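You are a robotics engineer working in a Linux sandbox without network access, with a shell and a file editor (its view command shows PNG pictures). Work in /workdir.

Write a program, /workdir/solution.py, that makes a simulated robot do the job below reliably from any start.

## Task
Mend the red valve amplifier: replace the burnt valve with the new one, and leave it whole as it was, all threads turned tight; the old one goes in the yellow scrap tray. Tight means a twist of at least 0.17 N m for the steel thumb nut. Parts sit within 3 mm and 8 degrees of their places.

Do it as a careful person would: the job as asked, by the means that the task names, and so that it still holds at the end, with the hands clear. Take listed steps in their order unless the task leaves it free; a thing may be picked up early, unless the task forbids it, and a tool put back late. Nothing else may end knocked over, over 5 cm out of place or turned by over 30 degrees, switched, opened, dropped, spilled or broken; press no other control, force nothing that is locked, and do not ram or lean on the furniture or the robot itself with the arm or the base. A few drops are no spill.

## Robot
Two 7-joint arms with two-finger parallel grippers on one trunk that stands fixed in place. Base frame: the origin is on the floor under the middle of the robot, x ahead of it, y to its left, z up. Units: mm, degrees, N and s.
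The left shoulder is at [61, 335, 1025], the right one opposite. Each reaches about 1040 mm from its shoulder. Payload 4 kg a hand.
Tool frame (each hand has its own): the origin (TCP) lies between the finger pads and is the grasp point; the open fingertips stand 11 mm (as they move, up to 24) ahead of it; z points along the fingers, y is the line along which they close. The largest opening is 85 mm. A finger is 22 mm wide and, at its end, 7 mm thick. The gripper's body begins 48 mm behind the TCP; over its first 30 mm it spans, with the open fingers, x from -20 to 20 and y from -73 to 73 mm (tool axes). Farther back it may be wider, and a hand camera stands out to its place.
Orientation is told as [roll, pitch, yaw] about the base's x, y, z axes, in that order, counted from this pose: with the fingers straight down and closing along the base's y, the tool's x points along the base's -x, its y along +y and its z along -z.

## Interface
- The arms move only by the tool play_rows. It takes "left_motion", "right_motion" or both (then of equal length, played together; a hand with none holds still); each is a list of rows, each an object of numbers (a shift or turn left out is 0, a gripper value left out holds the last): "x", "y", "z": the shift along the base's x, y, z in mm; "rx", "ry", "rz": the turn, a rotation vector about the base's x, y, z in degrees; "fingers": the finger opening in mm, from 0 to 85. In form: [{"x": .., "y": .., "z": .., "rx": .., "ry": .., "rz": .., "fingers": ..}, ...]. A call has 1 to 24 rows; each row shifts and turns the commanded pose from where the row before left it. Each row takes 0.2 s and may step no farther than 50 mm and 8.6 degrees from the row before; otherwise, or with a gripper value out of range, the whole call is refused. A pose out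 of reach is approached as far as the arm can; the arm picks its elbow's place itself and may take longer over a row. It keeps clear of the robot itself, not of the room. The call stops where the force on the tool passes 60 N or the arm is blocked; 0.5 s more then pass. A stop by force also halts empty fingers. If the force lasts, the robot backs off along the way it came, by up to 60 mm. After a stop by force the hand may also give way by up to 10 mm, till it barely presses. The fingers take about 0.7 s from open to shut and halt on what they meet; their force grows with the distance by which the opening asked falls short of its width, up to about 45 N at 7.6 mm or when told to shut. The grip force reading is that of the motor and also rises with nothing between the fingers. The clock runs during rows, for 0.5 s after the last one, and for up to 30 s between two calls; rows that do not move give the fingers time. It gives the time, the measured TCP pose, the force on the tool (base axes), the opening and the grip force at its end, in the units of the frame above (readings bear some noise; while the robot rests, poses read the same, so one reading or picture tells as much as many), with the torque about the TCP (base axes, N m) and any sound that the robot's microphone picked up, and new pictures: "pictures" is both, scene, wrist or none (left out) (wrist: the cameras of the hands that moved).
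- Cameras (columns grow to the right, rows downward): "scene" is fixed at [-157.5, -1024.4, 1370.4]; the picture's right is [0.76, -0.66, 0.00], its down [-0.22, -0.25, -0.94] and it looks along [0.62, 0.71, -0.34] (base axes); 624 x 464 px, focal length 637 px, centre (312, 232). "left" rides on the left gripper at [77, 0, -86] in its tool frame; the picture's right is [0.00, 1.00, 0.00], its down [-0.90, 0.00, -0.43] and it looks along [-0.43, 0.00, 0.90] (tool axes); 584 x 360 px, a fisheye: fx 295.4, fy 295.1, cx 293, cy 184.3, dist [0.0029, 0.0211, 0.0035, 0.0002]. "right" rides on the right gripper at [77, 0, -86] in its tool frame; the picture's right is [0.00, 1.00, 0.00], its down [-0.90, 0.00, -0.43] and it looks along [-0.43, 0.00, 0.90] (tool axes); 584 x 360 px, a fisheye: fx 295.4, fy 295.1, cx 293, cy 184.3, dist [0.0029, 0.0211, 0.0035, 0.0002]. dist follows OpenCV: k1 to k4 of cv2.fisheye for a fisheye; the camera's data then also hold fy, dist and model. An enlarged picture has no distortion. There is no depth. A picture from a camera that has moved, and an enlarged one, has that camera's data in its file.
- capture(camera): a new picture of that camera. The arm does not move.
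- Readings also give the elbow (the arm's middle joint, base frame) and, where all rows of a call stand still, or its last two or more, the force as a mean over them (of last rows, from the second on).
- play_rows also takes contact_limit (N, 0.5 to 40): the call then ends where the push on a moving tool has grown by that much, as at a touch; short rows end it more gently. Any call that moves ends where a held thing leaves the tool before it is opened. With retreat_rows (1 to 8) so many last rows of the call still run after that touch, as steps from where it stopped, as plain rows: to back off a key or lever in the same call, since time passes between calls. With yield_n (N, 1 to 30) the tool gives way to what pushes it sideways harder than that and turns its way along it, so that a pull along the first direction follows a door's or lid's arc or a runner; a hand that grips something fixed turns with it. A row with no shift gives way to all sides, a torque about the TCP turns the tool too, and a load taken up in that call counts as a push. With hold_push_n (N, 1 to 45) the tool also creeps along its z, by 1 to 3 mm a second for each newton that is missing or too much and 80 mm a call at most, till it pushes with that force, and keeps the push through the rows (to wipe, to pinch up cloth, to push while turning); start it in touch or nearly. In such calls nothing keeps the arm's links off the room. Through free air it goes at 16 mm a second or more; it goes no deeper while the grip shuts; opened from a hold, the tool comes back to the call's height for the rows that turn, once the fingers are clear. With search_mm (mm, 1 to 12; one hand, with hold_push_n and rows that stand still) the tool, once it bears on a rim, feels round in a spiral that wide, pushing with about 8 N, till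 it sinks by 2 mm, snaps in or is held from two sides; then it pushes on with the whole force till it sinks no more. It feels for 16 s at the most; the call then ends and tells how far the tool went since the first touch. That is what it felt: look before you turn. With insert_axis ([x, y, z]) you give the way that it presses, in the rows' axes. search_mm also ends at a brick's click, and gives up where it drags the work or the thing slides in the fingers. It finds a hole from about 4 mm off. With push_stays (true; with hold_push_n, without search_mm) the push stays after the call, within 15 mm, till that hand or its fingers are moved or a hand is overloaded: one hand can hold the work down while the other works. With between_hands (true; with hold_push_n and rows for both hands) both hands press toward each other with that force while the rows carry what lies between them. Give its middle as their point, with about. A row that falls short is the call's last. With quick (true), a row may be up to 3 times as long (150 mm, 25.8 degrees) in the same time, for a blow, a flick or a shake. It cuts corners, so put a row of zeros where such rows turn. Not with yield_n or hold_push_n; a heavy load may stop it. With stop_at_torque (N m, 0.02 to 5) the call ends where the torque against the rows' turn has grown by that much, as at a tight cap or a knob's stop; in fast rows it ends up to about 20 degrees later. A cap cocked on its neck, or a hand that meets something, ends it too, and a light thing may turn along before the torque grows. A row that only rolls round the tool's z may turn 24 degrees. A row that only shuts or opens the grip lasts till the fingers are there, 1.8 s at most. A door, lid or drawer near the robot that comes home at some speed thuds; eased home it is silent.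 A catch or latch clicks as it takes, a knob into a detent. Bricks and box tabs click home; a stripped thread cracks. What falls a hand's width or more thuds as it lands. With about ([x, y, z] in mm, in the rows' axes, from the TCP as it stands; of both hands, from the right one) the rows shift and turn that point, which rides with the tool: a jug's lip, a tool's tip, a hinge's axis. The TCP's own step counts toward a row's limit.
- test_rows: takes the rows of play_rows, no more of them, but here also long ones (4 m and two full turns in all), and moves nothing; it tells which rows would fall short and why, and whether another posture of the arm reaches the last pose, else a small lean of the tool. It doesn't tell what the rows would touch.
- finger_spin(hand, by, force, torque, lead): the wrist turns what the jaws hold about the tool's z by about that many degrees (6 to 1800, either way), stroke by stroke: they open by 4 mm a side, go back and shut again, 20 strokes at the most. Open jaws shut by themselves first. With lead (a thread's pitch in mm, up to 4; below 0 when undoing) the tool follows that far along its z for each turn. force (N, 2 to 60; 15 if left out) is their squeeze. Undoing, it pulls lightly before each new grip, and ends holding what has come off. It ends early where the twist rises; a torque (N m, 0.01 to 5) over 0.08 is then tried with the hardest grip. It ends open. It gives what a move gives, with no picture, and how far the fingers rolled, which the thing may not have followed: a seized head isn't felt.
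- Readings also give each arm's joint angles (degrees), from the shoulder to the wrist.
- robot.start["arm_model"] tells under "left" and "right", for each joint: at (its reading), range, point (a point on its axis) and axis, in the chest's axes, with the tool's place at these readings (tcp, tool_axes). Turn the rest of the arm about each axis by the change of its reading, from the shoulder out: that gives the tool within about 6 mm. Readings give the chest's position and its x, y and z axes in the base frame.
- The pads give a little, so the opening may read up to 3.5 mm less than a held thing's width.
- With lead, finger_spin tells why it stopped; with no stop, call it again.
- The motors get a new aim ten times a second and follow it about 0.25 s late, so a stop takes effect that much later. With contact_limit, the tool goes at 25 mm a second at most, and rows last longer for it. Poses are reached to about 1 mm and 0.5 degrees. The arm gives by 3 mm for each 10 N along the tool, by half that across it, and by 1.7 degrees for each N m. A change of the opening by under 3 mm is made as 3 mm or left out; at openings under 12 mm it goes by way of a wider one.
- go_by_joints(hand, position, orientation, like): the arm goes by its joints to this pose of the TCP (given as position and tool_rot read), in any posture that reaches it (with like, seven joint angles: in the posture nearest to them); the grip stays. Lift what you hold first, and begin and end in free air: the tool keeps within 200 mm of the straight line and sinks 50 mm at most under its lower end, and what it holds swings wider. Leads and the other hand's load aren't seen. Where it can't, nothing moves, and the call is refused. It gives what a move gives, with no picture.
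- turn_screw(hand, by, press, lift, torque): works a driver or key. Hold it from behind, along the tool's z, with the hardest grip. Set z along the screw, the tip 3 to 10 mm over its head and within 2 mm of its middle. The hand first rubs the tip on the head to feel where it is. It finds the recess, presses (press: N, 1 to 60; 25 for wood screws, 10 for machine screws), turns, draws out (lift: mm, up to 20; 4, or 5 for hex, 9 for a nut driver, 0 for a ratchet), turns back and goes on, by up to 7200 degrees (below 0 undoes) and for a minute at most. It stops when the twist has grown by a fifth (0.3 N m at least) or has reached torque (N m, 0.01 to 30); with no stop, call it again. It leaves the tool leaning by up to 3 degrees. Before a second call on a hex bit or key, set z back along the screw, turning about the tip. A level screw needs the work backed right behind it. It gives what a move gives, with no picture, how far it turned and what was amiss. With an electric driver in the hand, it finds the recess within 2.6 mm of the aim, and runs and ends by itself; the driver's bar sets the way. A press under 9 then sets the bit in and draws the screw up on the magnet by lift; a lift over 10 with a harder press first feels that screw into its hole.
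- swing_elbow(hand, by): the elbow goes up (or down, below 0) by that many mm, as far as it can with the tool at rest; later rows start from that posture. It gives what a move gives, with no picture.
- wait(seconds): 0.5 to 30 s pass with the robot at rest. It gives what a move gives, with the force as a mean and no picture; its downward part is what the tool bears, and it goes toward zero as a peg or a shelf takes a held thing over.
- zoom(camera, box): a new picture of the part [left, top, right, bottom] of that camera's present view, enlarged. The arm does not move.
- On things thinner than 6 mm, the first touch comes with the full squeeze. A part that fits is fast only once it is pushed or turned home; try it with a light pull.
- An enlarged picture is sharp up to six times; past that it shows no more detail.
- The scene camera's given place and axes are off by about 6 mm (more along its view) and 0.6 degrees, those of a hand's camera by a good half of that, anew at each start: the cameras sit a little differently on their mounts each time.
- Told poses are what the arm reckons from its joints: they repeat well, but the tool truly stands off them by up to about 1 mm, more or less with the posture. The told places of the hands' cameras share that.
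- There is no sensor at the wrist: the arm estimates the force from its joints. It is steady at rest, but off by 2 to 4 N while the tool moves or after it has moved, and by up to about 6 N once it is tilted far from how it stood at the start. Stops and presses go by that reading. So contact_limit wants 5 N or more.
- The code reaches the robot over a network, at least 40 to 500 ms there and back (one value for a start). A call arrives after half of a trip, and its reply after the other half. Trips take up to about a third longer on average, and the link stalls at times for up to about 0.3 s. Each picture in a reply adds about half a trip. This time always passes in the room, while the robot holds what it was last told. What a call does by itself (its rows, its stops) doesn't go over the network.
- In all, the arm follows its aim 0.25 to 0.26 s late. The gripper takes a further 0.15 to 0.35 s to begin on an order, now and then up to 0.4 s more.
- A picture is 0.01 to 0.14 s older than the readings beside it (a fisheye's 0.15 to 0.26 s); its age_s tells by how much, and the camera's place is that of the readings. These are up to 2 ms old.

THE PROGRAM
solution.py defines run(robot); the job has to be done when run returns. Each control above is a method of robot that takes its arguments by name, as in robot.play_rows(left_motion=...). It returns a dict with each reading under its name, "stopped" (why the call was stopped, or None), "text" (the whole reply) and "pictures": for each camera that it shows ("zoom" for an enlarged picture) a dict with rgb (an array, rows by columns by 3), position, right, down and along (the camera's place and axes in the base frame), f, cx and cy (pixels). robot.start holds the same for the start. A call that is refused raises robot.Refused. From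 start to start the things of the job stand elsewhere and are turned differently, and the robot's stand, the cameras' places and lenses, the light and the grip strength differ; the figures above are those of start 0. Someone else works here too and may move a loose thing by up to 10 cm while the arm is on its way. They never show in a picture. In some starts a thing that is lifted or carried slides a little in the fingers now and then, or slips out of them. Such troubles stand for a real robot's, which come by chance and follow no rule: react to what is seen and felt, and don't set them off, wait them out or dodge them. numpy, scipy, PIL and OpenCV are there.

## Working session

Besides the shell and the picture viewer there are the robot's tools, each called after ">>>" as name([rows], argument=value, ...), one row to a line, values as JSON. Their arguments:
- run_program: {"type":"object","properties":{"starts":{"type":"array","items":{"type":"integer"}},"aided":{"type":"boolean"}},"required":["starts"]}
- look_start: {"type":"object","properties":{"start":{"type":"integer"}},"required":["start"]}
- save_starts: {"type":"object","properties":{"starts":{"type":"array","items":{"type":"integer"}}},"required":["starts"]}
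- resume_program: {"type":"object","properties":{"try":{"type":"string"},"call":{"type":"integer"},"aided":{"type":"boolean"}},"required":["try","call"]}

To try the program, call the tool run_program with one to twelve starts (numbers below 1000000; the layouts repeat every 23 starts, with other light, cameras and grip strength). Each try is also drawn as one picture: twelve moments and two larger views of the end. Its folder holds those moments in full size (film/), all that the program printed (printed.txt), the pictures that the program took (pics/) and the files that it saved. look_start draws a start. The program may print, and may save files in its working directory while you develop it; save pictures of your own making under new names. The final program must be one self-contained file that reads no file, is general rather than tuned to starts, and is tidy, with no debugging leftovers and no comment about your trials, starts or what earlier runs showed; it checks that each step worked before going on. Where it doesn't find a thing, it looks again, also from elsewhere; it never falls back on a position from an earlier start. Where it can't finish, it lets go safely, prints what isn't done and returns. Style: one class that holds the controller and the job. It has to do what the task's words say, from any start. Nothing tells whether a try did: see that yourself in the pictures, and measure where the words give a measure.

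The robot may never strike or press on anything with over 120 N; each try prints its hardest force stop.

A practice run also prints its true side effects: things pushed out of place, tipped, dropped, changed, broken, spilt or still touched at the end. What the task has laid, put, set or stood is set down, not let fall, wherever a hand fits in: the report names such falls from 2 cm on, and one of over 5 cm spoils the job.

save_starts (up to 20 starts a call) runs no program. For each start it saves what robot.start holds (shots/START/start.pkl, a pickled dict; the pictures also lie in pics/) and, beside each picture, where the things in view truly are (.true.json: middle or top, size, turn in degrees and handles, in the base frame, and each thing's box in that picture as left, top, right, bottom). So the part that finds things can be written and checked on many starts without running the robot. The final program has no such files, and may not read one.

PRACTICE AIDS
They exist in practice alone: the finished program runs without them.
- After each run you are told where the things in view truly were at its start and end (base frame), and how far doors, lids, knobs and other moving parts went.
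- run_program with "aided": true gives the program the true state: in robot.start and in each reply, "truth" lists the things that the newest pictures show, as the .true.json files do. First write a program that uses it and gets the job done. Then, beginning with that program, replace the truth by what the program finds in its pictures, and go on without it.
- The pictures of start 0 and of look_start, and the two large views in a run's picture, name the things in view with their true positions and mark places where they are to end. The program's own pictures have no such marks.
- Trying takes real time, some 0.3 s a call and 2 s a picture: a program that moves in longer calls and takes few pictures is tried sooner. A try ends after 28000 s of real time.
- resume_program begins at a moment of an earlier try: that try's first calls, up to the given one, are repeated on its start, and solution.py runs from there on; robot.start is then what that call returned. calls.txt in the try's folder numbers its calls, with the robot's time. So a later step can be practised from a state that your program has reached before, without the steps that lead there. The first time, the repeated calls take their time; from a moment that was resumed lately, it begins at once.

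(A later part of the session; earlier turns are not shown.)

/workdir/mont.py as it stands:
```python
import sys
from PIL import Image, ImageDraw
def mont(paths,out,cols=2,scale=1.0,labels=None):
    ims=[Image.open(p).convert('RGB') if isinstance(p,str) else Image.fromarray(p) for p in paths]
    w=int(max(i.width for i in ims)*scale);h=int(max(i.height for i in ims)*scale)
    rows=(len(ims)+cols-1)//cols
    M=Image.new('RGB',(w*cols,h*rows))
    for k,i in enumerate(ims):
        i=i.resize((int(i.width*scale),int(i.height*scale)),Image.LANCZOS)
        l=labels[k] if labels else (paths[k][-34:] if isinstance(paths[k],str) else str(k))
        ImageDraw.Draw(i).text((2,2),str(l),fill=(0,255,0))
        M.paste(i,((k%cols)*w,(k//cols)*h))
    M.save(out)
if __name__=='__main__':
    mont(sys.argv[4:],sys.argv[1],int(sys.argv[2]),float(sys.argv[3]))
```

View /tmp/m.png

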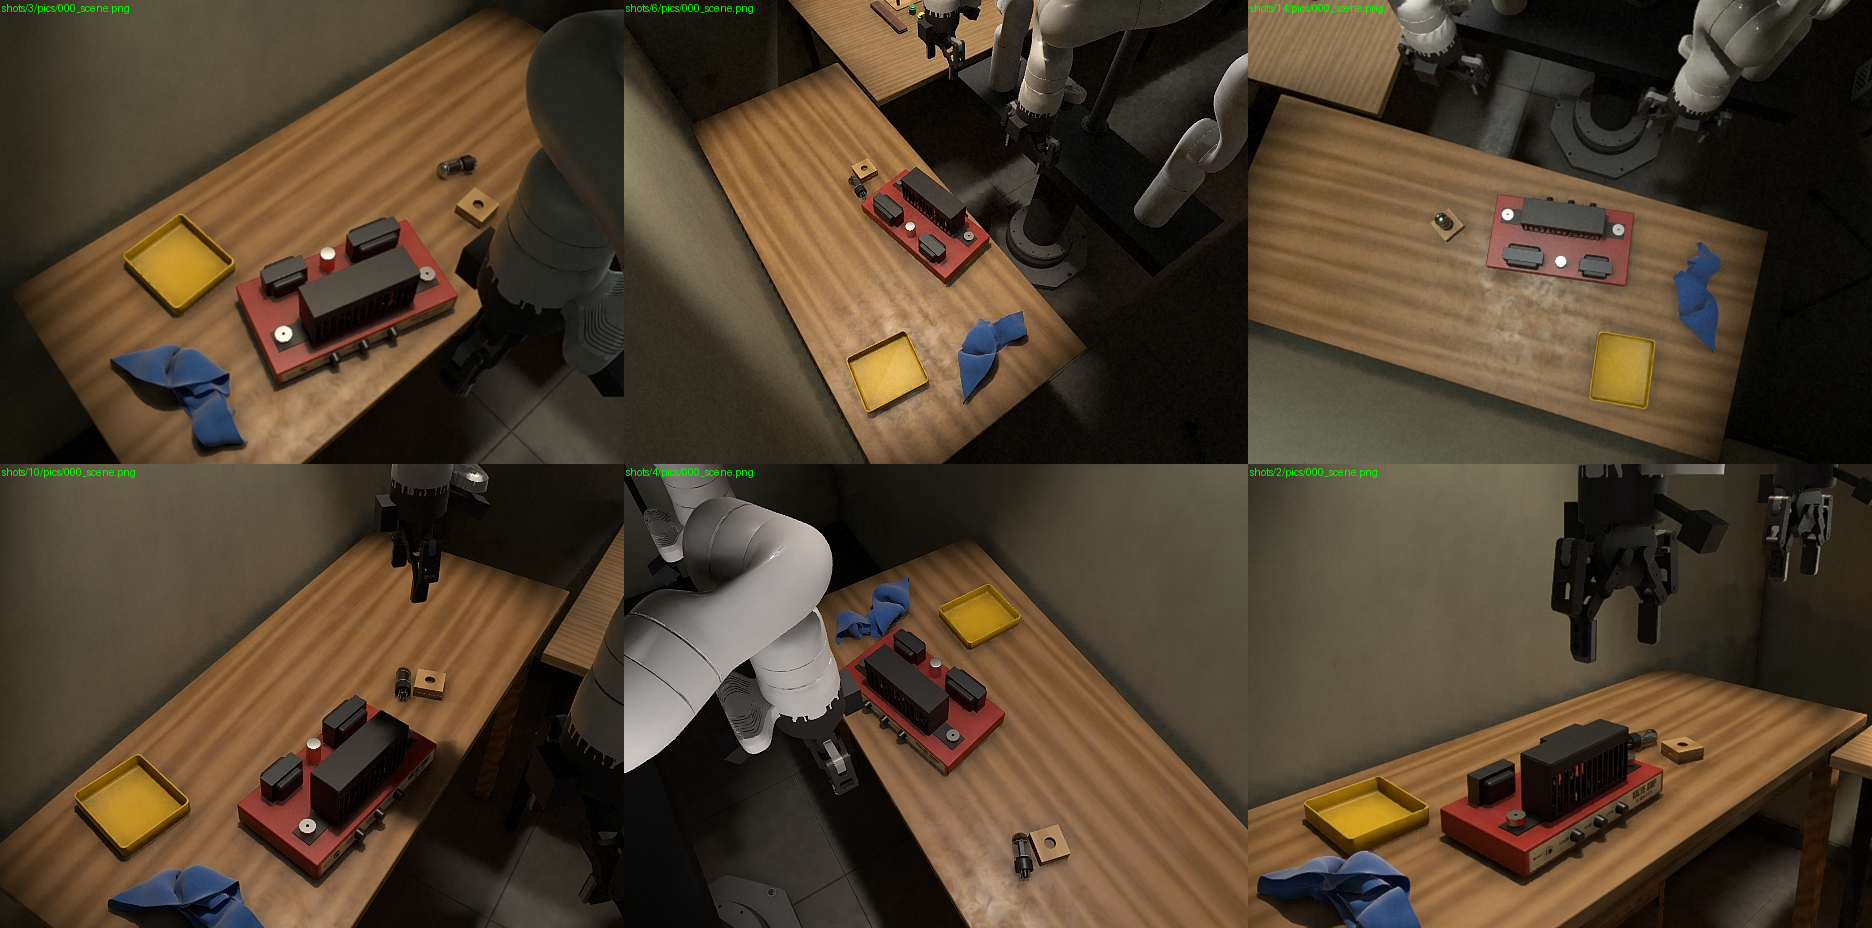

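View /tmp/m2.png

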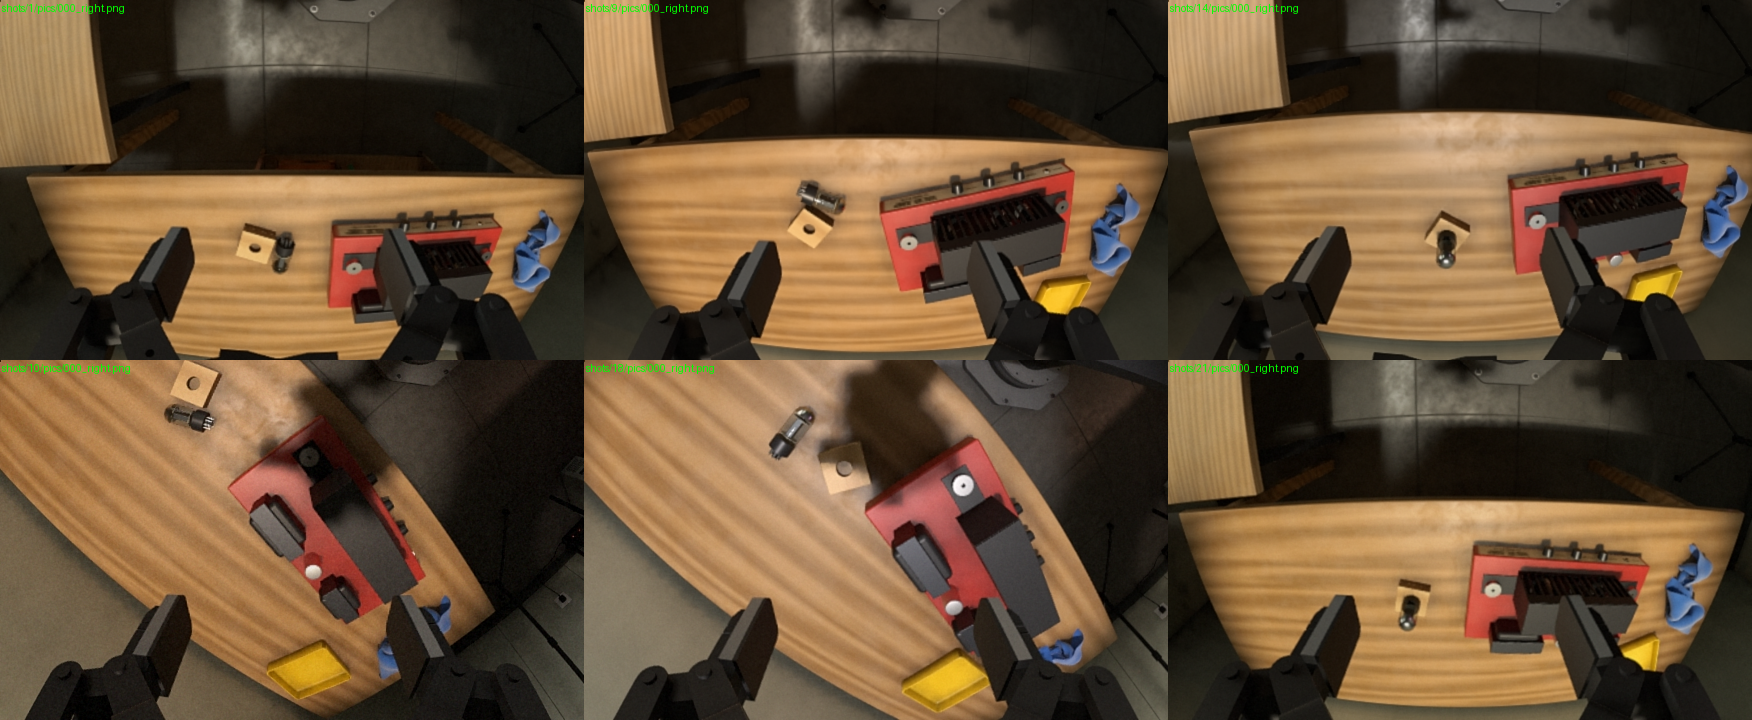

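```bash
cd /workdir && mkdir -p dev && cat > dev/base.py <<'E'
import numpy as np, cv2, pickle, os, sys, time
from scipy.spatial.transform import Rotation as Rot
R0=np.diag([-1.,1.,-1.])
def ori(roll=0,pitch=0,yaw=0): return Rot.from_euler('xyz',[roll,pitch,yaw],degrees=True).as_matrix()@R0
def rpy(R): return Rot.from_matrix(R@R0).as_euler('xyz',degrees=True)
class Dev:
    def __init__(s,robot):
        s.r=robot; s.last=robot.start; s.n=0; s.truth={}
        s.note(robot.start)
    def note(s,rep):
        for k,v in rep.items():
            if k!='pictures': s.last[k]=v
        if rep.get('truth'):
            tr=rep['truth']
            s.truth=tr
        return rep
    def pose(s,h): return np.array(s.last[h+'_position'],float), ori(*s.last[h+'_tool_rot'])
    def rows(s,h,p,R=None,step=45,ang=8):
        p0,Rc=s.pose(h)
        d=np.array(p,float)-p0
        rv=np.zeros(3) if R is None else Rot.from_matrix(R@Rc.T).as_rotvec(degrees=True)
        n=max(1,int(np.ceil(max(np.linalg.norm(d)/step,np.linalg.norm(rv)/ang))))
        return [dict(zip(('x','y','z','rx','ry','rz'),map(float,np.r_[d,rv]/n))) for _ in range(n)]
    def move(s,h,p,R=None,fingers=None,step=45,ang=8,**kw):
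        rows=s.rows(h,p,R,step,ang)
        if fingers is not None: rows[0]['fingers']=fingers
        while rows:
            rep=s.note(s.r.play_rows(**{h+'_motion':rows[:24]},**kw)); rows=rows[24:]
            if rep['stopped']: print('STOP',rep['stopped']); break
        s.show(h,'move')
        return rep
    def play(s,h,rows,**kw):
        rep=s.note(s.r.play_rows(**{h+'_motion':rows},**kw)); s.show(h,'play '+str(rep['stopped'])); return rep
    def show(s,h,t=''):
        L=s.last
        print(t,h,'t',L['time_s'],L[h+'_position'],L[h+'_tool_rot'],'F',L[h+'_contact_force'],'T',L[h+'_ft_torque'],'w',L[h+'_width'],L[h+'_grasp_force'],'j7',L[h+'_joint angles'][6])
    def keep(s,pic,name):
        pickle.dump(dict(pic=pic,state={k:v for k,v in s.last.items() if k not in('pictures','arm_model')}),open(f'{name}.pkl','wb'))
    def cap(s,cam,name):
        rep=s.note(s.r.capture(camera=cam)); s.keep(rep['pictures'][cam],name); return rep['pictures'][cam]
    def zoom(s,cam,box,name):
        rep=s.note(s.r.zoom(camera=cam,box=[int(b) for b in box])); s.keep(rep['pictures']['zoom'],name); return rep['pictures']['zoom']
    def proj(s,pic,P):
        d=np.array(P,float)-pic['position']
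        x,y,z=d@pic['right'],d@pic['down'],d@pic['along']
        if pic.get('model')=='fisheye':
            r=np.hypot(x,y); th=np.arctan2(r,z); k=pic['dist']
            td=th*(1+k[0]*th**2+k[1]*th**4+k[2]*th**6+k[3]*th**8)
            return pic['cx']+pic['f']*td*x/r, pic['cy']+pic['fy']*td*y/r
        return pic['cx']+pic['f']*x/z, pic['cy']+pic['f']*y/z
    def zoomat(s,cam,pic,P,half,name):
        u,v=s.proj(pic,P)
        return s.zoom(cam,[u-half,v-half*.62,u+half,v+half*.62],name)
E
cat > dev/e1.py <<'E'
def run(robot):
    d=Dev(robot)
    print(os.getcwd(), os.listdir('.'), os.path.exists('/workdir/dev'))
    print(robot.start.keys()); print(robot.start['truth'])
    print([a for a in dir(robot) if not a.startswith('_')])
    d.move('right',[769,-408,860],ori(0,0,0))
    p=d.cap('right','a'); z=d.zoomat('right',p,[769,-408,766],90,'az')
    print({k:(v if k!='rgb' else v.shape) for k,v in z.items()})
    d.move('right',[769,-408,860],ori(0,0,58))
    p=d.cap('right','b'); d.zoomat('right',p,[769,-408,766],90,'bz')
    d.move('right',[769,-408,860],ori(0,0,-100))
    p=d.cap('right','c'); d.zoomat('right',p,[769,-408,766],90,'cz')
    d.move('right',[616,-149,950],ori(0,0,88))
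    p=d.cap('right','d'); d.zoomat('right',p,[616,-149,810],70,'dz')
    d.move('right',[616,-149,950],ori(0,0,0))
    p=d.cap('right','e'); d.zoomat('right',p,[616,-149,810],70,'ez')
    d.move('right',[560,-60,930],ori(0,-30,0))
    p=d.cap('right','f'); d.zoomat('right',p,[616,-69,830],90,'fz')
    print(d.last['text'])
E
cat dev/base.py dev/e1.py > solution.py
```

```text
(no output)
```

>>> run_program(starts=[0], aided=true)

```text
start 0: the program ran to its end; ended at 26 s after 18 calls; force stops 0; side effects: none; picture: runs/003_start0/film.png
truly, at the start (base frame, mm): red valve amplifier middle [650.0, -24.0, 799.0], turned -92.0 degrees; black valve guard middle [620.0, -23.0, 840.0], turned -92.0 degrees; small valve middle [622.0, 37.0, 828.0], turned -92.0 degrees; small valve middle [621.0, -3.0, 828.0], turned -92.0 degrees; new valve middle [769.0, -408.0, 766.0], turned -32.0 degrees; steel thumb nut middle [625.0, 103.0, 807.0], turned -92.0 degrees; steel thumb nut middle [616.0, -149.0, 807.0], turned -92.0 degrees; burnt valve middle [619.0, -69.0, 837.0], turned -92.0 degrees; yellow scrap tray top [930.0, 194.0, 754.0], turned -111.0 degrees; blue cloth middle [718.0, 260.0, 771.0], its own corners [[605.0, 240.0, 751.0], [709.0, 260.0, 751.0], [843.0, 333.0, 752.0], [680.0, 218.0, 754.0]], 18% lying open
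truly, at the end (base frame, mm): red valve amplifier middle [650.0, -24.0, 799.0], turned -92.0 degrees; black valve guard middle [620.0, -23.0, 840.0], turned -92.0 degrees; small valve middle [622.0, 37.0, 828.0], turned -92.0 degrees; small valve middle [621.0, -3.0, 828.0], turned -92.0 degrees; new valve middle [769.0, -408.0, 766.0], turned -32.0 degrees; steel thumb nut middle [625.0, 103.0, 807.0], turned -92.0 degrees; steel thumb nut middle [616.0, -149.0, 807.0], turned -92.0 degrees; burnt valve middle [619.0, -69.0, 837.0], turned -92.0 degrees; yellow scrap tray top [930.0, 194.0, 754.0], turned -111.0 degrees; wooden valve holder middle [699.0, -344.0, 762.0], turned -97.0 degrees; blue cloth middle [718.0, 260.0, 771.0], its own corners [[605.0, 240.0, 751.0], [709.0, 260.0, 751.0], [843.0, 333.0, 752.0], [680.0, 218.0, 754.0]], 18% lying open
 0, 'foot_top_z': [750.0, 848.0]}, {'name': 'black valve guard', 'centre': [620.0, -23.0, 840.0], 'size': [284.0, 56.0, 88.0], 'yaw': -92.0, 'tilt': 0, 'foot_top_z': [796.0, 884.0]}, {'name': 'small valve', 'centre': [622.0, 37.0, 828.0], 'size': [23.0, 23.0, 61.0], 'yaw': -92.0, 'tilt': 0, 'foot_top_z': [797.0, 858.0]}, {'name': 'small valve', 'centre': [621.0, -3.0, 828.0], 'size': [23.0, 23.0, 61.0], 'yaw': -92.0, 'tilt': 0, 'foot_top_z': [797.0, 858.0]}, {'name': 'new valve', 'centre': [769.0, -408.0, 766.0], 'size': [32.0, 32.0, 79.0], 'yaw': -32.0, 'tilt': 91, 'foot_top_z': [744.0, 788.0]}, {'name': 'steel thumb nut', 'centre': [625.0, 103.0, 807.0], 'size': [25.0, 25.0, 16.0], 'yaw': -92.0, 'tilt': 0, 'foot_top_z': [799.0, 815.0]}, {'name': 'steel thumb nut', 'centre': [616.0, -149.0, 807.0], 'size': [25.0, 25.0, 16.0], 'yaw': -92.0, 'tilt': 0, 'foot_top_z': [799.0, 815.0]}, {'name': 'burnt valve', 'centre':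 [619.0, -69.0, 837.0], 'size': [32.0, 32.0, 79.0], 'yaw': -92.0, 'tilt': 0, 'foot_top_z': [797.0, 876.0]}, {'name': 'yellow scrap tray', 'top': [930.0, 194.0, 754.0], 'size': [120.0, 140.0], 'yaw': -111.0}, {'name': 'blue cloth', 'centre': [718.0, 260.0, 771.0], 'corners': [[843.0, 333.0, 752.0], [626.0, 284.0, 773.0], [605.0, 240.0, 751.0], [796.0, 249.0, 781.0]], 'top_z': 813.0, 'own_corners': [[605.0, 240.0, 751.0], [709.0, 260.0, 751.0], [843.0, 333.0, 752.0], [680.0, 218.0, 754.0]], 'lies_open': 0.18}]
['Refused', 'start']
move right t 6.5 [768.3, -407.6, 859.0] [0.1, -0.1, -0.2] F [1.3, 2.7, 1.6] T [-0.42, 0.13, -0.07] w 85.2 0.0 j7 175.6
{'position': array([ 691.6, -408.1,  944.9]), 'right': array([0.0031, 1.    , 0.0013]), 'down': array([ 0.9016, -0.0033,  0.4326]), 'along': array([ 4.326e-01, -2.000e-04, -9.016e-01]), 'f': 912.8, 'cx': 291.8, 'cy': 331.0, 'age_s': 0.223, 'rgb': (584, 584, 3)}
move right t 8.9 [767.5, -407.1, 859.4] [0.1, -0.1, -0.1] F [-0.3, 0.5, -0.8] T [-0.08, -0.14, -0.09] w 85.2 0.1 j7 175.1
move right t 13.0 [768.6, -408.2, 859.2] [-0.3, -0.1, -99.9] F [-2.3, -0.8, 0.1] T [0.17, -0.51, -0.05] w 85.2 0.2 j7 77.5
move right t 18.9 [617.2, -149.0, 949.8] [-0.1, -0.1, 88.0] F [0.4, 2.3, -1.6] T [-0.2, -0.2, -0.05] w 85.2 0.2 j7 -145.5
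move right t 23.2 [616.4, -148.4, 949.8] [0.4, -0.3, 0.3] F [1.4, 1.5, -0.2] T [-0.19, 0.15, -0.1] w 85.2 0.0 j7 -175.0
move right t 25.6 [559.1, -60.5, 930.1] [-0.1, -30.0, -0.2] F [-0.2, 1.2, 2.6] T [-0.07, -0.21, 0.06] w 85.2 0.1 j7 -166.1
3.06 times; it has an f, cx and cy of its own
```

```bash
cd /workdir && ls runs/003_start0 runs/003_start0/* | head -70; cat runs/003_start0/printed.txt | cut -c1-400; cat runs/003_start0/calls.txt | cut -c1-200
```

```text
runs/003_start0/a.pkl
runs/003_start0/az.pkl
runs/003_start0/b.pkl
runs/003_start0/bz.pkl
runs/003_start0/c.pkl
runs/003_start0/calls.txt
runs/003_start0/cz.pkl
runs/003_start0/d.pkl
runs/003_start0/dz.pkl
runs/003_start0/e.pkl
runs/003_start0/ez.pkl
runs/003_start0/f.pkl
runs/003_start0/film.png
runs/003_start0/fz.pkl
runs/003_start0/printed.txt
runs/003_start0/solution.py

runs/003_start0:
a.pkl
az.pkl
b.pkl
bz.pkl
c.pkl
calls.txt
cz.pkl
d.pkl
dz.pkl
e.pkl
ez.pkl
f.pkl
film
film.png
fz.pkl
pics
printed.txt
solution.py

runs/003_start0/film:
00_0s.png
01_0s.png
02_7s.png
03_7s.png
04_13s.png
05_13s.png
06_19s.png
07_19s.png
08_26s.png
09_26s.png
10_26s.png
11_26s.png

runs/003_start0/pics:
000_left.json
000_left.png
000_right.json
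000_right.png
000_scene.json
000_scene.png
003_right.json
003_right.png
004_zoom.json
004_zoom.png
006_right.json
006_right.png
007_zoom.json
007_zoom.png
010_right.json
010_right.png
011_zoom.json
011_zoom.png
/workdir/runs/003_start0 ['.link', 'solution.py', 'printed.txt', 'pics'] True
dict_keys(['stopped', 'text', 'time_s', 'left_position', 'left_tool_rot', 'left_contact_force', 'left_ft_torque', 'left_width', 'left_grasp_force', 'left_joint angles', 'left_elbow', 'right_position', 'right_tool_rot', 'right_contact_force', 'right_ft_torque', 'right_width', 'right_grasp_force', 'right_joint angles', 'right_elbow', 'chest position', 'chest axes', 'truth', 'pictures', 'arm_model'])
[{'name': 'red valve amplifier', 'centre': [650.0, -24.0, 799.0], 'size': [320.0, 183.0, 98.0], 'yaw': -92.0, 'tilt': 0, 'foot_top_z': [750.0, 848.0]}, {'name': 'black valve guard', 'centre': [620.0, -23.0, 840.0], 'size': [284.0, 56.0, 88.0], 'yaw': -92.0, 'tilt': 0, 'foot_top_z': [796.0, 884.0]}, {'name': 'small valve', 'centre': [622.0, 37.0, 828.0], 'size': [23.0, 23.0, 61.0], 'yaw': -92.0, 't
['Refused', 'start']
move right t 6.5 [768.3, -407.6, 859.0] [0.1, -0.1, -0.2] F [1.3, 2.7, 1.6] T [-0.42, 0.13, -0.07] w 85.2 0.0 j7 175.6
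{'position': array([ 691.6, -408.1,  944.9]), 'right': array([0.0031, 1.    , 0.0013]), 'down': array([ 0.9016, -0.0033,  0.4326]), 'along': array([ 4.326e-01, -2.000e-04, -9.016e-01]), 'f': 912.8, 'cx': 291.8, 'cy': 331.0, 'age_s': 0.223, 'rgb': (584, 584, 3)}
move right t 8.9 [767.5, -407.1, 859.4] [0.1, -0.1, -0.1] F [-0.3, 0.5, -0.8] T [-0.08, -0.14, -0.09] w 85.2 0.1 j7 175.1
move right t 13.0 [768.6, -408.2, 859.2] [-0.3, -0.1, -99.9] F [-2.3, -0.8, 0.1] T [0.17, -0.51, -0.05] w 85.2 0.2 j7 77.5
move right t 18.9 [617.2, -149.0, 949.8] [-0.1, -0.1, 88.0] F [0.4, 2.3, -1.6] T [-0.2, -0.2, -0.05] w 85.2 0.2 j7 -145.5
move right t 23.2 [616.4, -148.4, 949.8] [0.4, -0.3, 0.3] F [1.4, 1.5, -0.2] T [-0.19, 0.15, -0.1] w 85.2 0.0 j7 -175.0
move right t 25.6 [559.1, -60.5, 930.1] [-0.1, -30.0, -0.2] F [-0.2, 1.2, 2.6] T [-0.07, -0.21, 0.06] w 85.2 0.1 j7 -166.1
3.06 times; it has an f, cx and cy of its own
1 6.5 s play_rows
2 6.8 s capture
3 7.1 s zoom
4 8.9 s play_rows
5 9.2 s capture
6 9.5 s zoom
7 13.0 s play_rows
8 13.2 s capture
9 13.6 s zoom
10 18.9 s play_rows
11 19.1 s capture
12 19.5 s zoom
13 23.2 s play_rows
14 23.5 s capture
15 23.8 s zoom
16 25.6 s play_rows
17 25.8 s capture
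18 26.2 s zoom
```

```bash
cd /workdir && P=runs/003_start0/pics; ls $P/*.png; python3 mont.py /tmp/m.png 3 1 $P/*_zoom.png;  python3 mont.py /tmp/m2.png 3 1 $P/003_right.png $P/012_right.png $P/019_right.png 2>/dev/null || python3 mont.py /tmp/m2.png 3 1 $(ls $P/*_right.png | sed -n '2p;5p;6p')
```

```text
runs/003_start0/pics/000_left.png
runs/003_start0/pics/000_right.png
runs/003_start0/pics/000_scene.png
runs/003_start0/pics/003_right.png
runs/003_start0/pics/004_zoom.png
runs/003_start0/pics/006_right.png
runs/003_start0/pics/007_zoom.png
runs/003_start0/pics/010_right.png
runs/003_start0/pics/011_zoom.png
runs/003_start0/pics/014_right.png
runs/003_start0/pics/015_zoom.png
runs/003_start0/pics/017_right.png
runs/003_start0/pics/018_zoom.png
runs/003_start0/pics/021_right.png
runs/003_start0/pics/022_zoom.png
```

View /tmp/m.png

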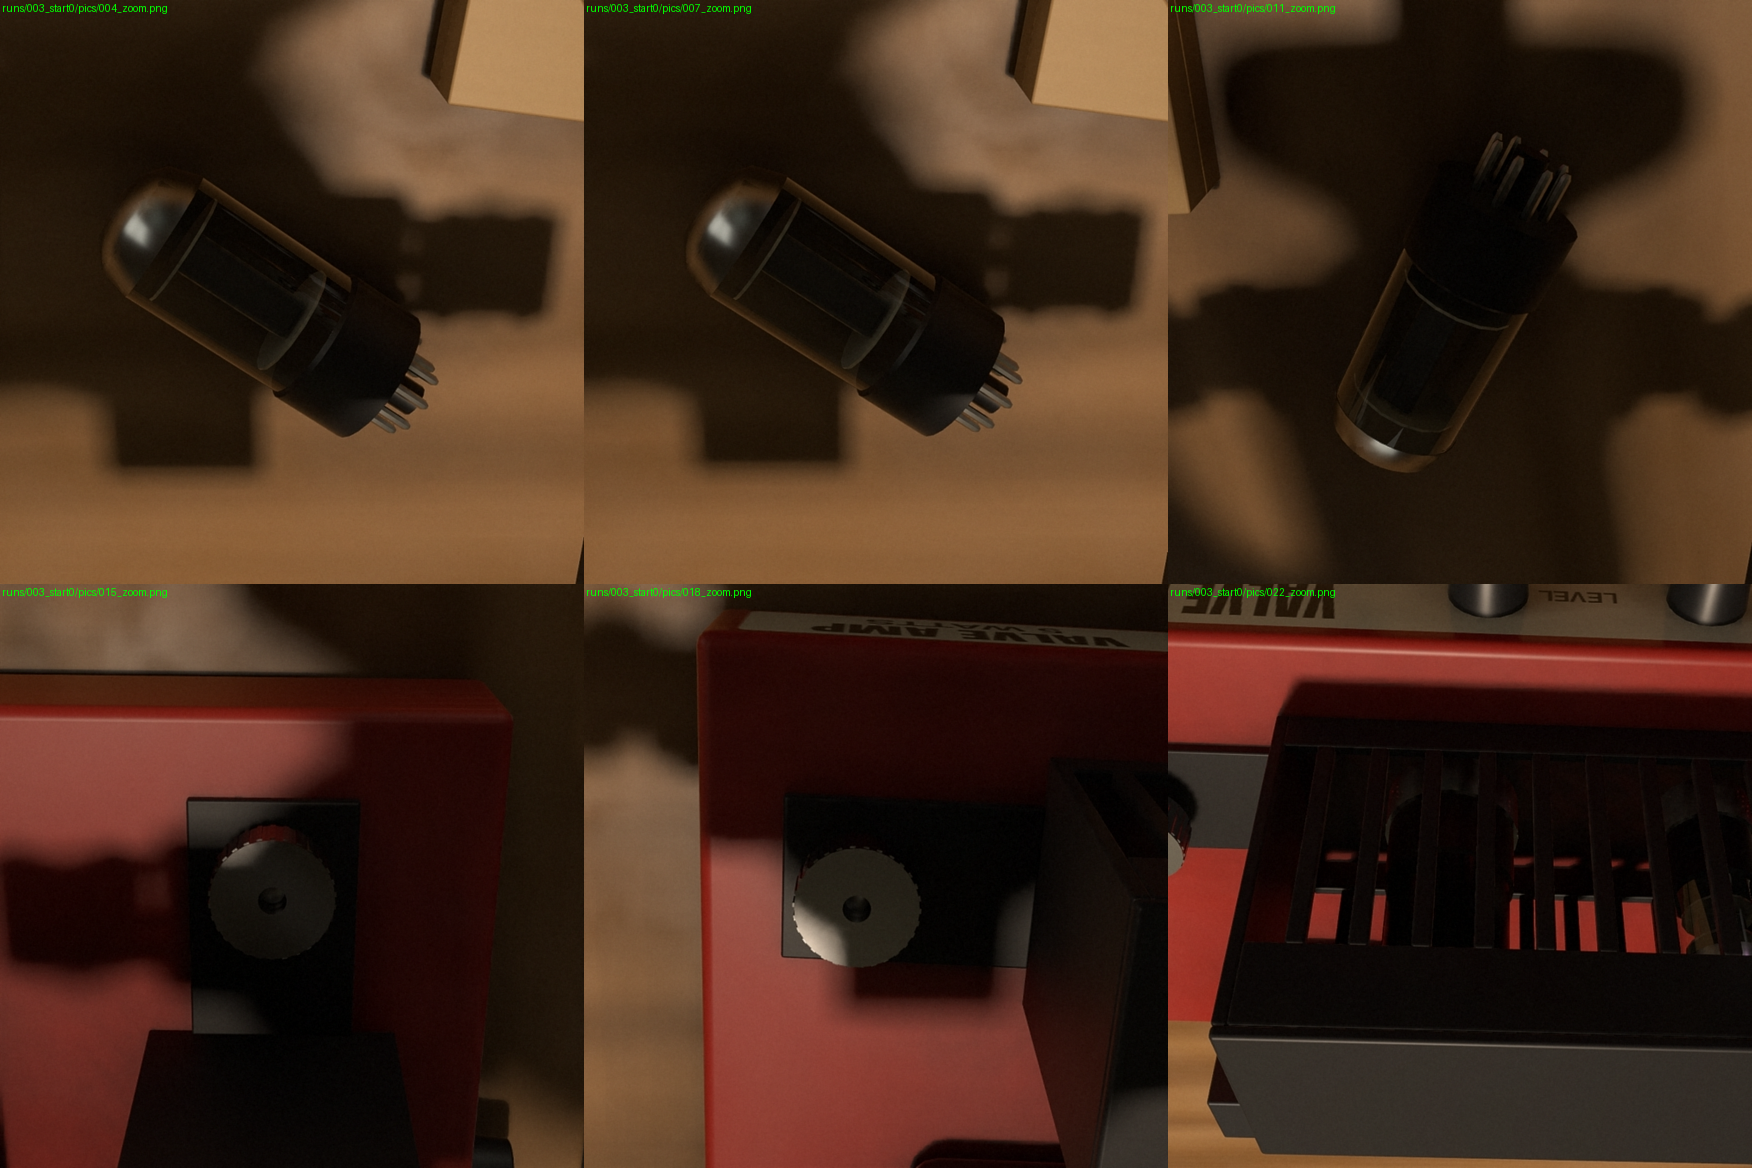

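View /tmp/m2.png

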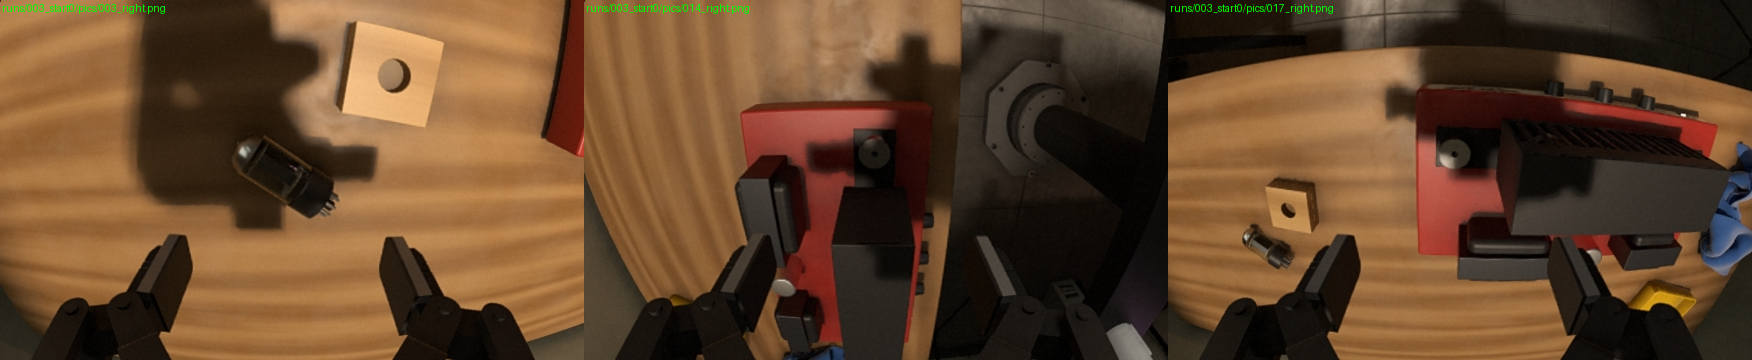

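```bash
cd /workdir && cat > dev/e2.py <<'E'
def run(robot):
    d=Dev(robot)
    d.move('right',[500,-150,1000],ori(0,0,-90),fingers=33)
    for by in (-30,-60,-90,-200):
        rep=d.note(robot.finger_spin(hand='right',by=by)); d.show('right','spin'); print(rep['text'].split('left_position')[0][:400], '|', rep['text'][-300:])
    print({k:v for k,v in rep.items() if k!='text'})
    d.move('right',[500,-150,1000],ori(0,0,-180),fingers=33)
    d.move('left',[450,100,1000],ori(-65,0,0))
    d.play('right',[dict(rz=-8)]*11+[dict(rz=-2)])
    p=d.cap('left','a')
    print(robot.test_rows(right_motion=[dict(x=300)]))
E
cat dev/base.py dev/e2.py > solution.py
```

```text
(no output)
```

>>> run_program(starts=[23], aided=true)

```text
start 23: the program ran to its end; ended at 21 s after 10 calls; force stops 0; side effects: none; picture: runs/004_start23/film.png
truly, at the start (base frame, mm): red valve amplifier middle [650.0, -24.0, 799.0], turned -92.0 degrees; black valve guard middle [620.0, -23.0, 840.0], turned -92.0 degrees; small valve middle [622.0, 37.0, 828.0], turned -92.0 degrees; small valve middle [621.0, -3.0, 828.0], turned -92.0 degrees; new valve middle [769.0, -408.0, 766.0], turned -32.0 degrees; steel thumb nut middle [625.0, 103.0, 807.0], turned -92.0 degrees; steel thumb nut middle [616.0, -149.0, 807.0], turned -92.0 degrees; burnt valve middle [619.0, -69.0, 837.0], turned -92.0 degrees; yellow scrap tray top [930.0, 194.0, 754.0], turned -111.0 degrees
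truly, at the end (base frame, mm): red valve amplifier middle [650.0, -24.0, 799.0], turned -92.0 degrees; black valve guard middle [620.0, -23.0, 840.0], turned -92.0 degrees; small valve middle [622.0, 37.0, 828.0], turned -92.0 degrees; small valve middle [621.0, -3.0, 828.0], turned -92.0 degrees; new valve middle [769.0, -408.0, 766.0], turned -32.0 degrees; steel thumb nut middle [625.0, 103.0, 807.0], turned -92.0 degrees; steel thumb nut middle [616.0, -149.0, 807.0], turned -92.0 degrees; burnt valve middle [619.0, -69.0, 837.0], turned -92.0 degrees; yellow scrap tray top [930.0, 194.0, 754.0], turned -111.0 degrees; wooden valve holder middle [699.0, -344.0, 762.0], turned -97.0 degrees; blue cloth middle [718.0, 260.0, 771.0], its own corners [[605.0, 240.0, 751.0], [709.0, 260.0, 751.0], [843.0, 333.0, 752.0], [680.0, 218.0, 754.0]], 18% lying open
[449.9, 99.9, 1000.3] [-65.1, 0.0, -0.2] F [-1.4, 0.9, 0.6] T [-0.05, -0.08, 0.36] w 85.1 0.0 j7 175.3
play None right t 20.6 [499.5, -150.0, 999.4] [-0.1, -0.1, 89.8] F [2.1, 0.5, -0.3] T [-0.12, 0.35, -0.02] w 32.6 0.0 j7 -132.5
{'stopped': None, 'text': 'right hand would fall short: row 1 (row 1: joint 1 at its end (1 is at the shoulder); short by 137.0 mm and 0.0 degrees; no clear posture reaches the last pose from here; it does with the tool turned by [0.0, -30.0, 0.0] degrees about the base axes)', 'right hand would fall short': 'row 1 (row 1: joint 1 at its end (1 is at the shoulder); short by 137.0 mm and 0.0 degrees; no clear posture reaches the last pose from here; it does with the tool turned by [0.0, -30.0, 0.0] degrees about the base axes)', 'truth': [{'name': 'red valve amplifier', 'centre': [650.0, -24.0, 799.0], 'size': [320.0, 183.0, 98.0], 'yaw': -92.0, 'tilt': 0, 'foot_top_z': [750.0, 848.0]},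 {'name': 'black valve guard', 'centre': [620.0, -23.0, 840.0], 'size': [284.0, 56.0, 88.0], 'yaw': -92.0, 'tilt': 0, 'foot_top_z': [796.0, 884.0]}, {'name': 'small valve', 'centre': [622.0, 37.0, 828.0], 'size': [23.0, 23.0, 61.0], 'yaw': -92.0, 'tilt': 0, 'foot_top_z': [797.0, 858.0]}, {'name': 'small valve', 'centre': [621.0, -3.0, 828.0], 'size': [23.0, 23.0, 61.0], 'yaw': -92.0, 'tilt': 0, 'foot_top_z': [797.0, 858.0]}, {'name': 'new valve', 'centre': [769.0, -408.0, 766.0], 'size': [32.0, 32.0, 79.0], 'yaw': -32.0, 'tilt': 91, 'foot_top_z': [744.0, 788.0]}, {'name': 'steel thumb nut', 'centre': [625.0, 103.0, 807.0], 'size': [25.0, 25.0, 16.0], 'yaw': -92.0, 'tilt': 0, 'foot_top_z': [799.0, 815.0]}, {'name': 'steel thumb nut', 'centre': [616.0, -149.0, 807.0], 'size': [25.0, 25.0, 16.0], 'yaw': -92.0, 'tilt': 0, 'foot_top_z': [799.0, 815.0]}, {'name': 'burnt valve', 'centre': [619.0, -69.0, 837.0], 'size': [32.0, 32.0, 79.0], 'yaw': -92.0, 'tilt': 0, 'foot_top_z': [797.0, 876.0]}, {'name': 'yellow scrap tray', 'top': [930.0, 194.0, 754.0], 'size': [120.0, 140.0], 'yaw': -111.0}, {'name': 'wooden valve holder', 'centre': [699.0, -344.0, 762.0], 'size': [56.0, 56.0, 25.0], 'yaw': -97.0, 'tilt': 0, 'foot_top_z': [750.0, 775.0]}, {'name': 'blue cloth', 'centre': [718.0, 260.0, 771.0], 'corners': [[843.0, 333.0, 752.0], [626.0, 284.0, 773.0], [605.0, 240.0, 751.0], [796.0, 249.0, 781.0]], 'top_z': 813.0, 'own_corners': [[605.0, 240.0, 751.0], [709.0, 260.0, 751.0], [843.0, 333.0, 752.0], [680.0, 218.0, 754.0]], 'lies_open': 0.18}], 'pictures': {}}
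```

```bash
cd /workdir && cut -c1-1100 runs/004_start23/printed.txt | head -60 | grep -v '^left_\|^right_\|^chest'; ls runs/004_start23/pics; python3 - <<'E'
from PIL import Image
import glob
p=sorted(glob.glob('/workdir/runs/004_start23/pics/*left.png'))[-1]
Image.open(p).resize((1168,720),Image.LANCZOS).point(lambda v:255*(v/255)**.6).save('/tmp/m.png')
E
```

```text
move right t 3.0 [500.0, -150.2, 1000.6] [0.0, 0.0, -89.8] F [0.7, 0.0, -1.2] T [-0.09, 0.02, 0.11] w 32.6 0.1 j7 45.6
spin right t 5.7 [499.9, -150.4, 1000.6] [0.0, 0.0, -89.8] F [0.8, -0.1, -1.3] T [-0.09, 0.03, 0.11] w 0.0 32.2 j7 45.6
time_s: 5.7
 | ght_grasp_force: 32.2
fingers rolled: 0.0
strokes: 0
stopped: the jaws are shut, and hold nothing
spin right t 7.7 [500.0, -150.4, 1000.6] [0.0, 0.0, -89.8] F [0.8, -0.1, -1.2] T [-0.08, 0.04, 0.11] w 0.0 32.8 j7 45.6
time_s: 7.7
 | ght_grasp_force: 32.8
fingers rolled: 0.0
strokes: 0
stopped: the jaws are shut, and hold nothing
spin right t 9.8 [500.0, -150.4, 1000.6] [0.0, 0.0, -89.8] F [0.8, -0.1, -1.2] T [-0.09, 0.04, 0.11] w 0.0 32.7 j7 45.6
time_s: 9.8
 | ght_grasp_force: 32.7
fingers rolled: 0.0
strokes: 0
stopped: the jaws are shut, and hold nothing
spin right t 11.8 [499.9, -150.4, 1000.6] [0.0, 0.0, -89.8] F [0.8, 0.0, -1.2] T [-0.09, 0.04, 0.11] w 0.0 32.2 j7 45.6
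time_s: 11.8
 | ght_grasp_force: 32.2
fingers rolled: 0.0
strokes: 0
stopped: the jaws are shut, and hold nothing
{'stopped': 'the jaws are shut, and hold nothing', 'time_s': 11.8, 'left_position': [445.6, 112.6, 1118.5], 'left_tool_rot': [0.0, 0.0, 0.0], 'left_contact_force': [-0.1, 0.2, 0.2], 'left_mean force': [-0.18, 0.2, 0.21], 'left_ft_torque': [-0.04, 0.0, 0.05], 'left_width': 85.1, 'left_grasp_force': 0.0, 'left_joint angles': [13.3, 19.6, -24.4, 71.1, 8.0, 91.0, 143.7], 'left_elbow': [196.0, 304.0, 1422.2], 'right_position': [499.9, -150.4, 1000.6], 'right_tool_rot': [0.0, 0.0, -89.8], 'right_contact_force': [0.8, 0.0, -1.2], 'right_mean force': [0.83, -0.06, -1.21], 'right_ft_torque': [-0.09, 0.04, 0.11], 'right_width': 0.0, 'right_grasp_force': 32.2, 'right_joint angles': [166.1, -33.6, 123.6, 84.6, 28.3, 76.9, 45.6], 'right_elbow': [285.0, -370.0, 1378.0], 'chest position': [-0.0, 0.1, 1024.8], 'chest axes': [[1.0, 0.0, 0.0], [0.0, 1.0, 0.0], [0.0, 0.0, 1.0]], 'fingers rolled': 0.0, 'strokes': 0, 'truth': [{'name': 'red valve amplifier', 'centre': [650.0, -24.0, 799.0], 'size': [320.0, 183.0, 98.0], 'yaw': -92.0, 'tilt': 0, 'foot_top_z': [750.0, 848.0]}, {'name': 'black valve guard',
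move right t 14.8 [499.7, -149.9, 999.5] [0.0, 0.0, 179.8] F [0.7, 0.3, -1.0] T [-0.02, 0.06, 0.03] w 32.6 0.0 j7 -42.6
move left t 17.6 [449.9, 99.9, 1000.3] [-65.1, 0.0, -0.2] F [-1.4, 0.9, 0.6] T [-0.05, -0.08, 0.36] w 85.1 0.0 j7 175.3
play None right t 20.6 [499.5, -150.0, 999.4] [-0.1, -0.1, 89.8] F [2.1, 0.5, -0.3] T [-0.12, 0.35, -0.02] w 32.6 0.0 j7 -132.5
{'stopped': None, 'text': 'right hand would fall short: row 1 (row 1: joint 1 at its end (1 is at the shoulder); short by 137.0 mm and 0.0 degrees; no clear posture reaches the last pose from here; it does with the tool turned by [0.0, -30.0, 0.0] degrees about the base axes)', 'right hand would fall short': 'row 1 (row 1: joint 1 at its end (1 is at the shoulder); short by 137.0 mm and 0.0 degrees; no clear posture reaches the last pose from here; it does with the tool turned by [0.0, -30.0, 0.0] degrees about the base axes)', 'truth': [{'name': 'red valve amplifier', 'centre': [650.0, -24.0, 799.0], 'size': [320.0, 183.0, 98.0], 'yaw': -92.0, 'tilt': 0, 'foot_top_z': [750.0, 848.0]}, {'name': 'black valve guard', 'centre': [620.0, -23.0, 840.0], 'size': [284.0, 56.0, 88.0], 'yaw': -92.0, 'tilt': 0, 'foot_top_z': [796.0, 884.0]}, {'name': 'small valve', 'centre': [622.0, 37.0, 828.0], 'size': [23.0, 23.0, 61.0], 'yaw': -92.0, 'tilt': 0, 'foot_top_z': [797.0, 858.0]}, {'name': 'small valve', 'centre': [621.0, -3.0, 828.0], 'size': [23.0, 23.0, 61.0], 'yaw': -92.0, 'tilt': 0, 'foot_to
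000_left.json
000_left.png
000_right.json
000_right.png
000_scene.json
000_scene.png
012_left.json
012_left.png
```

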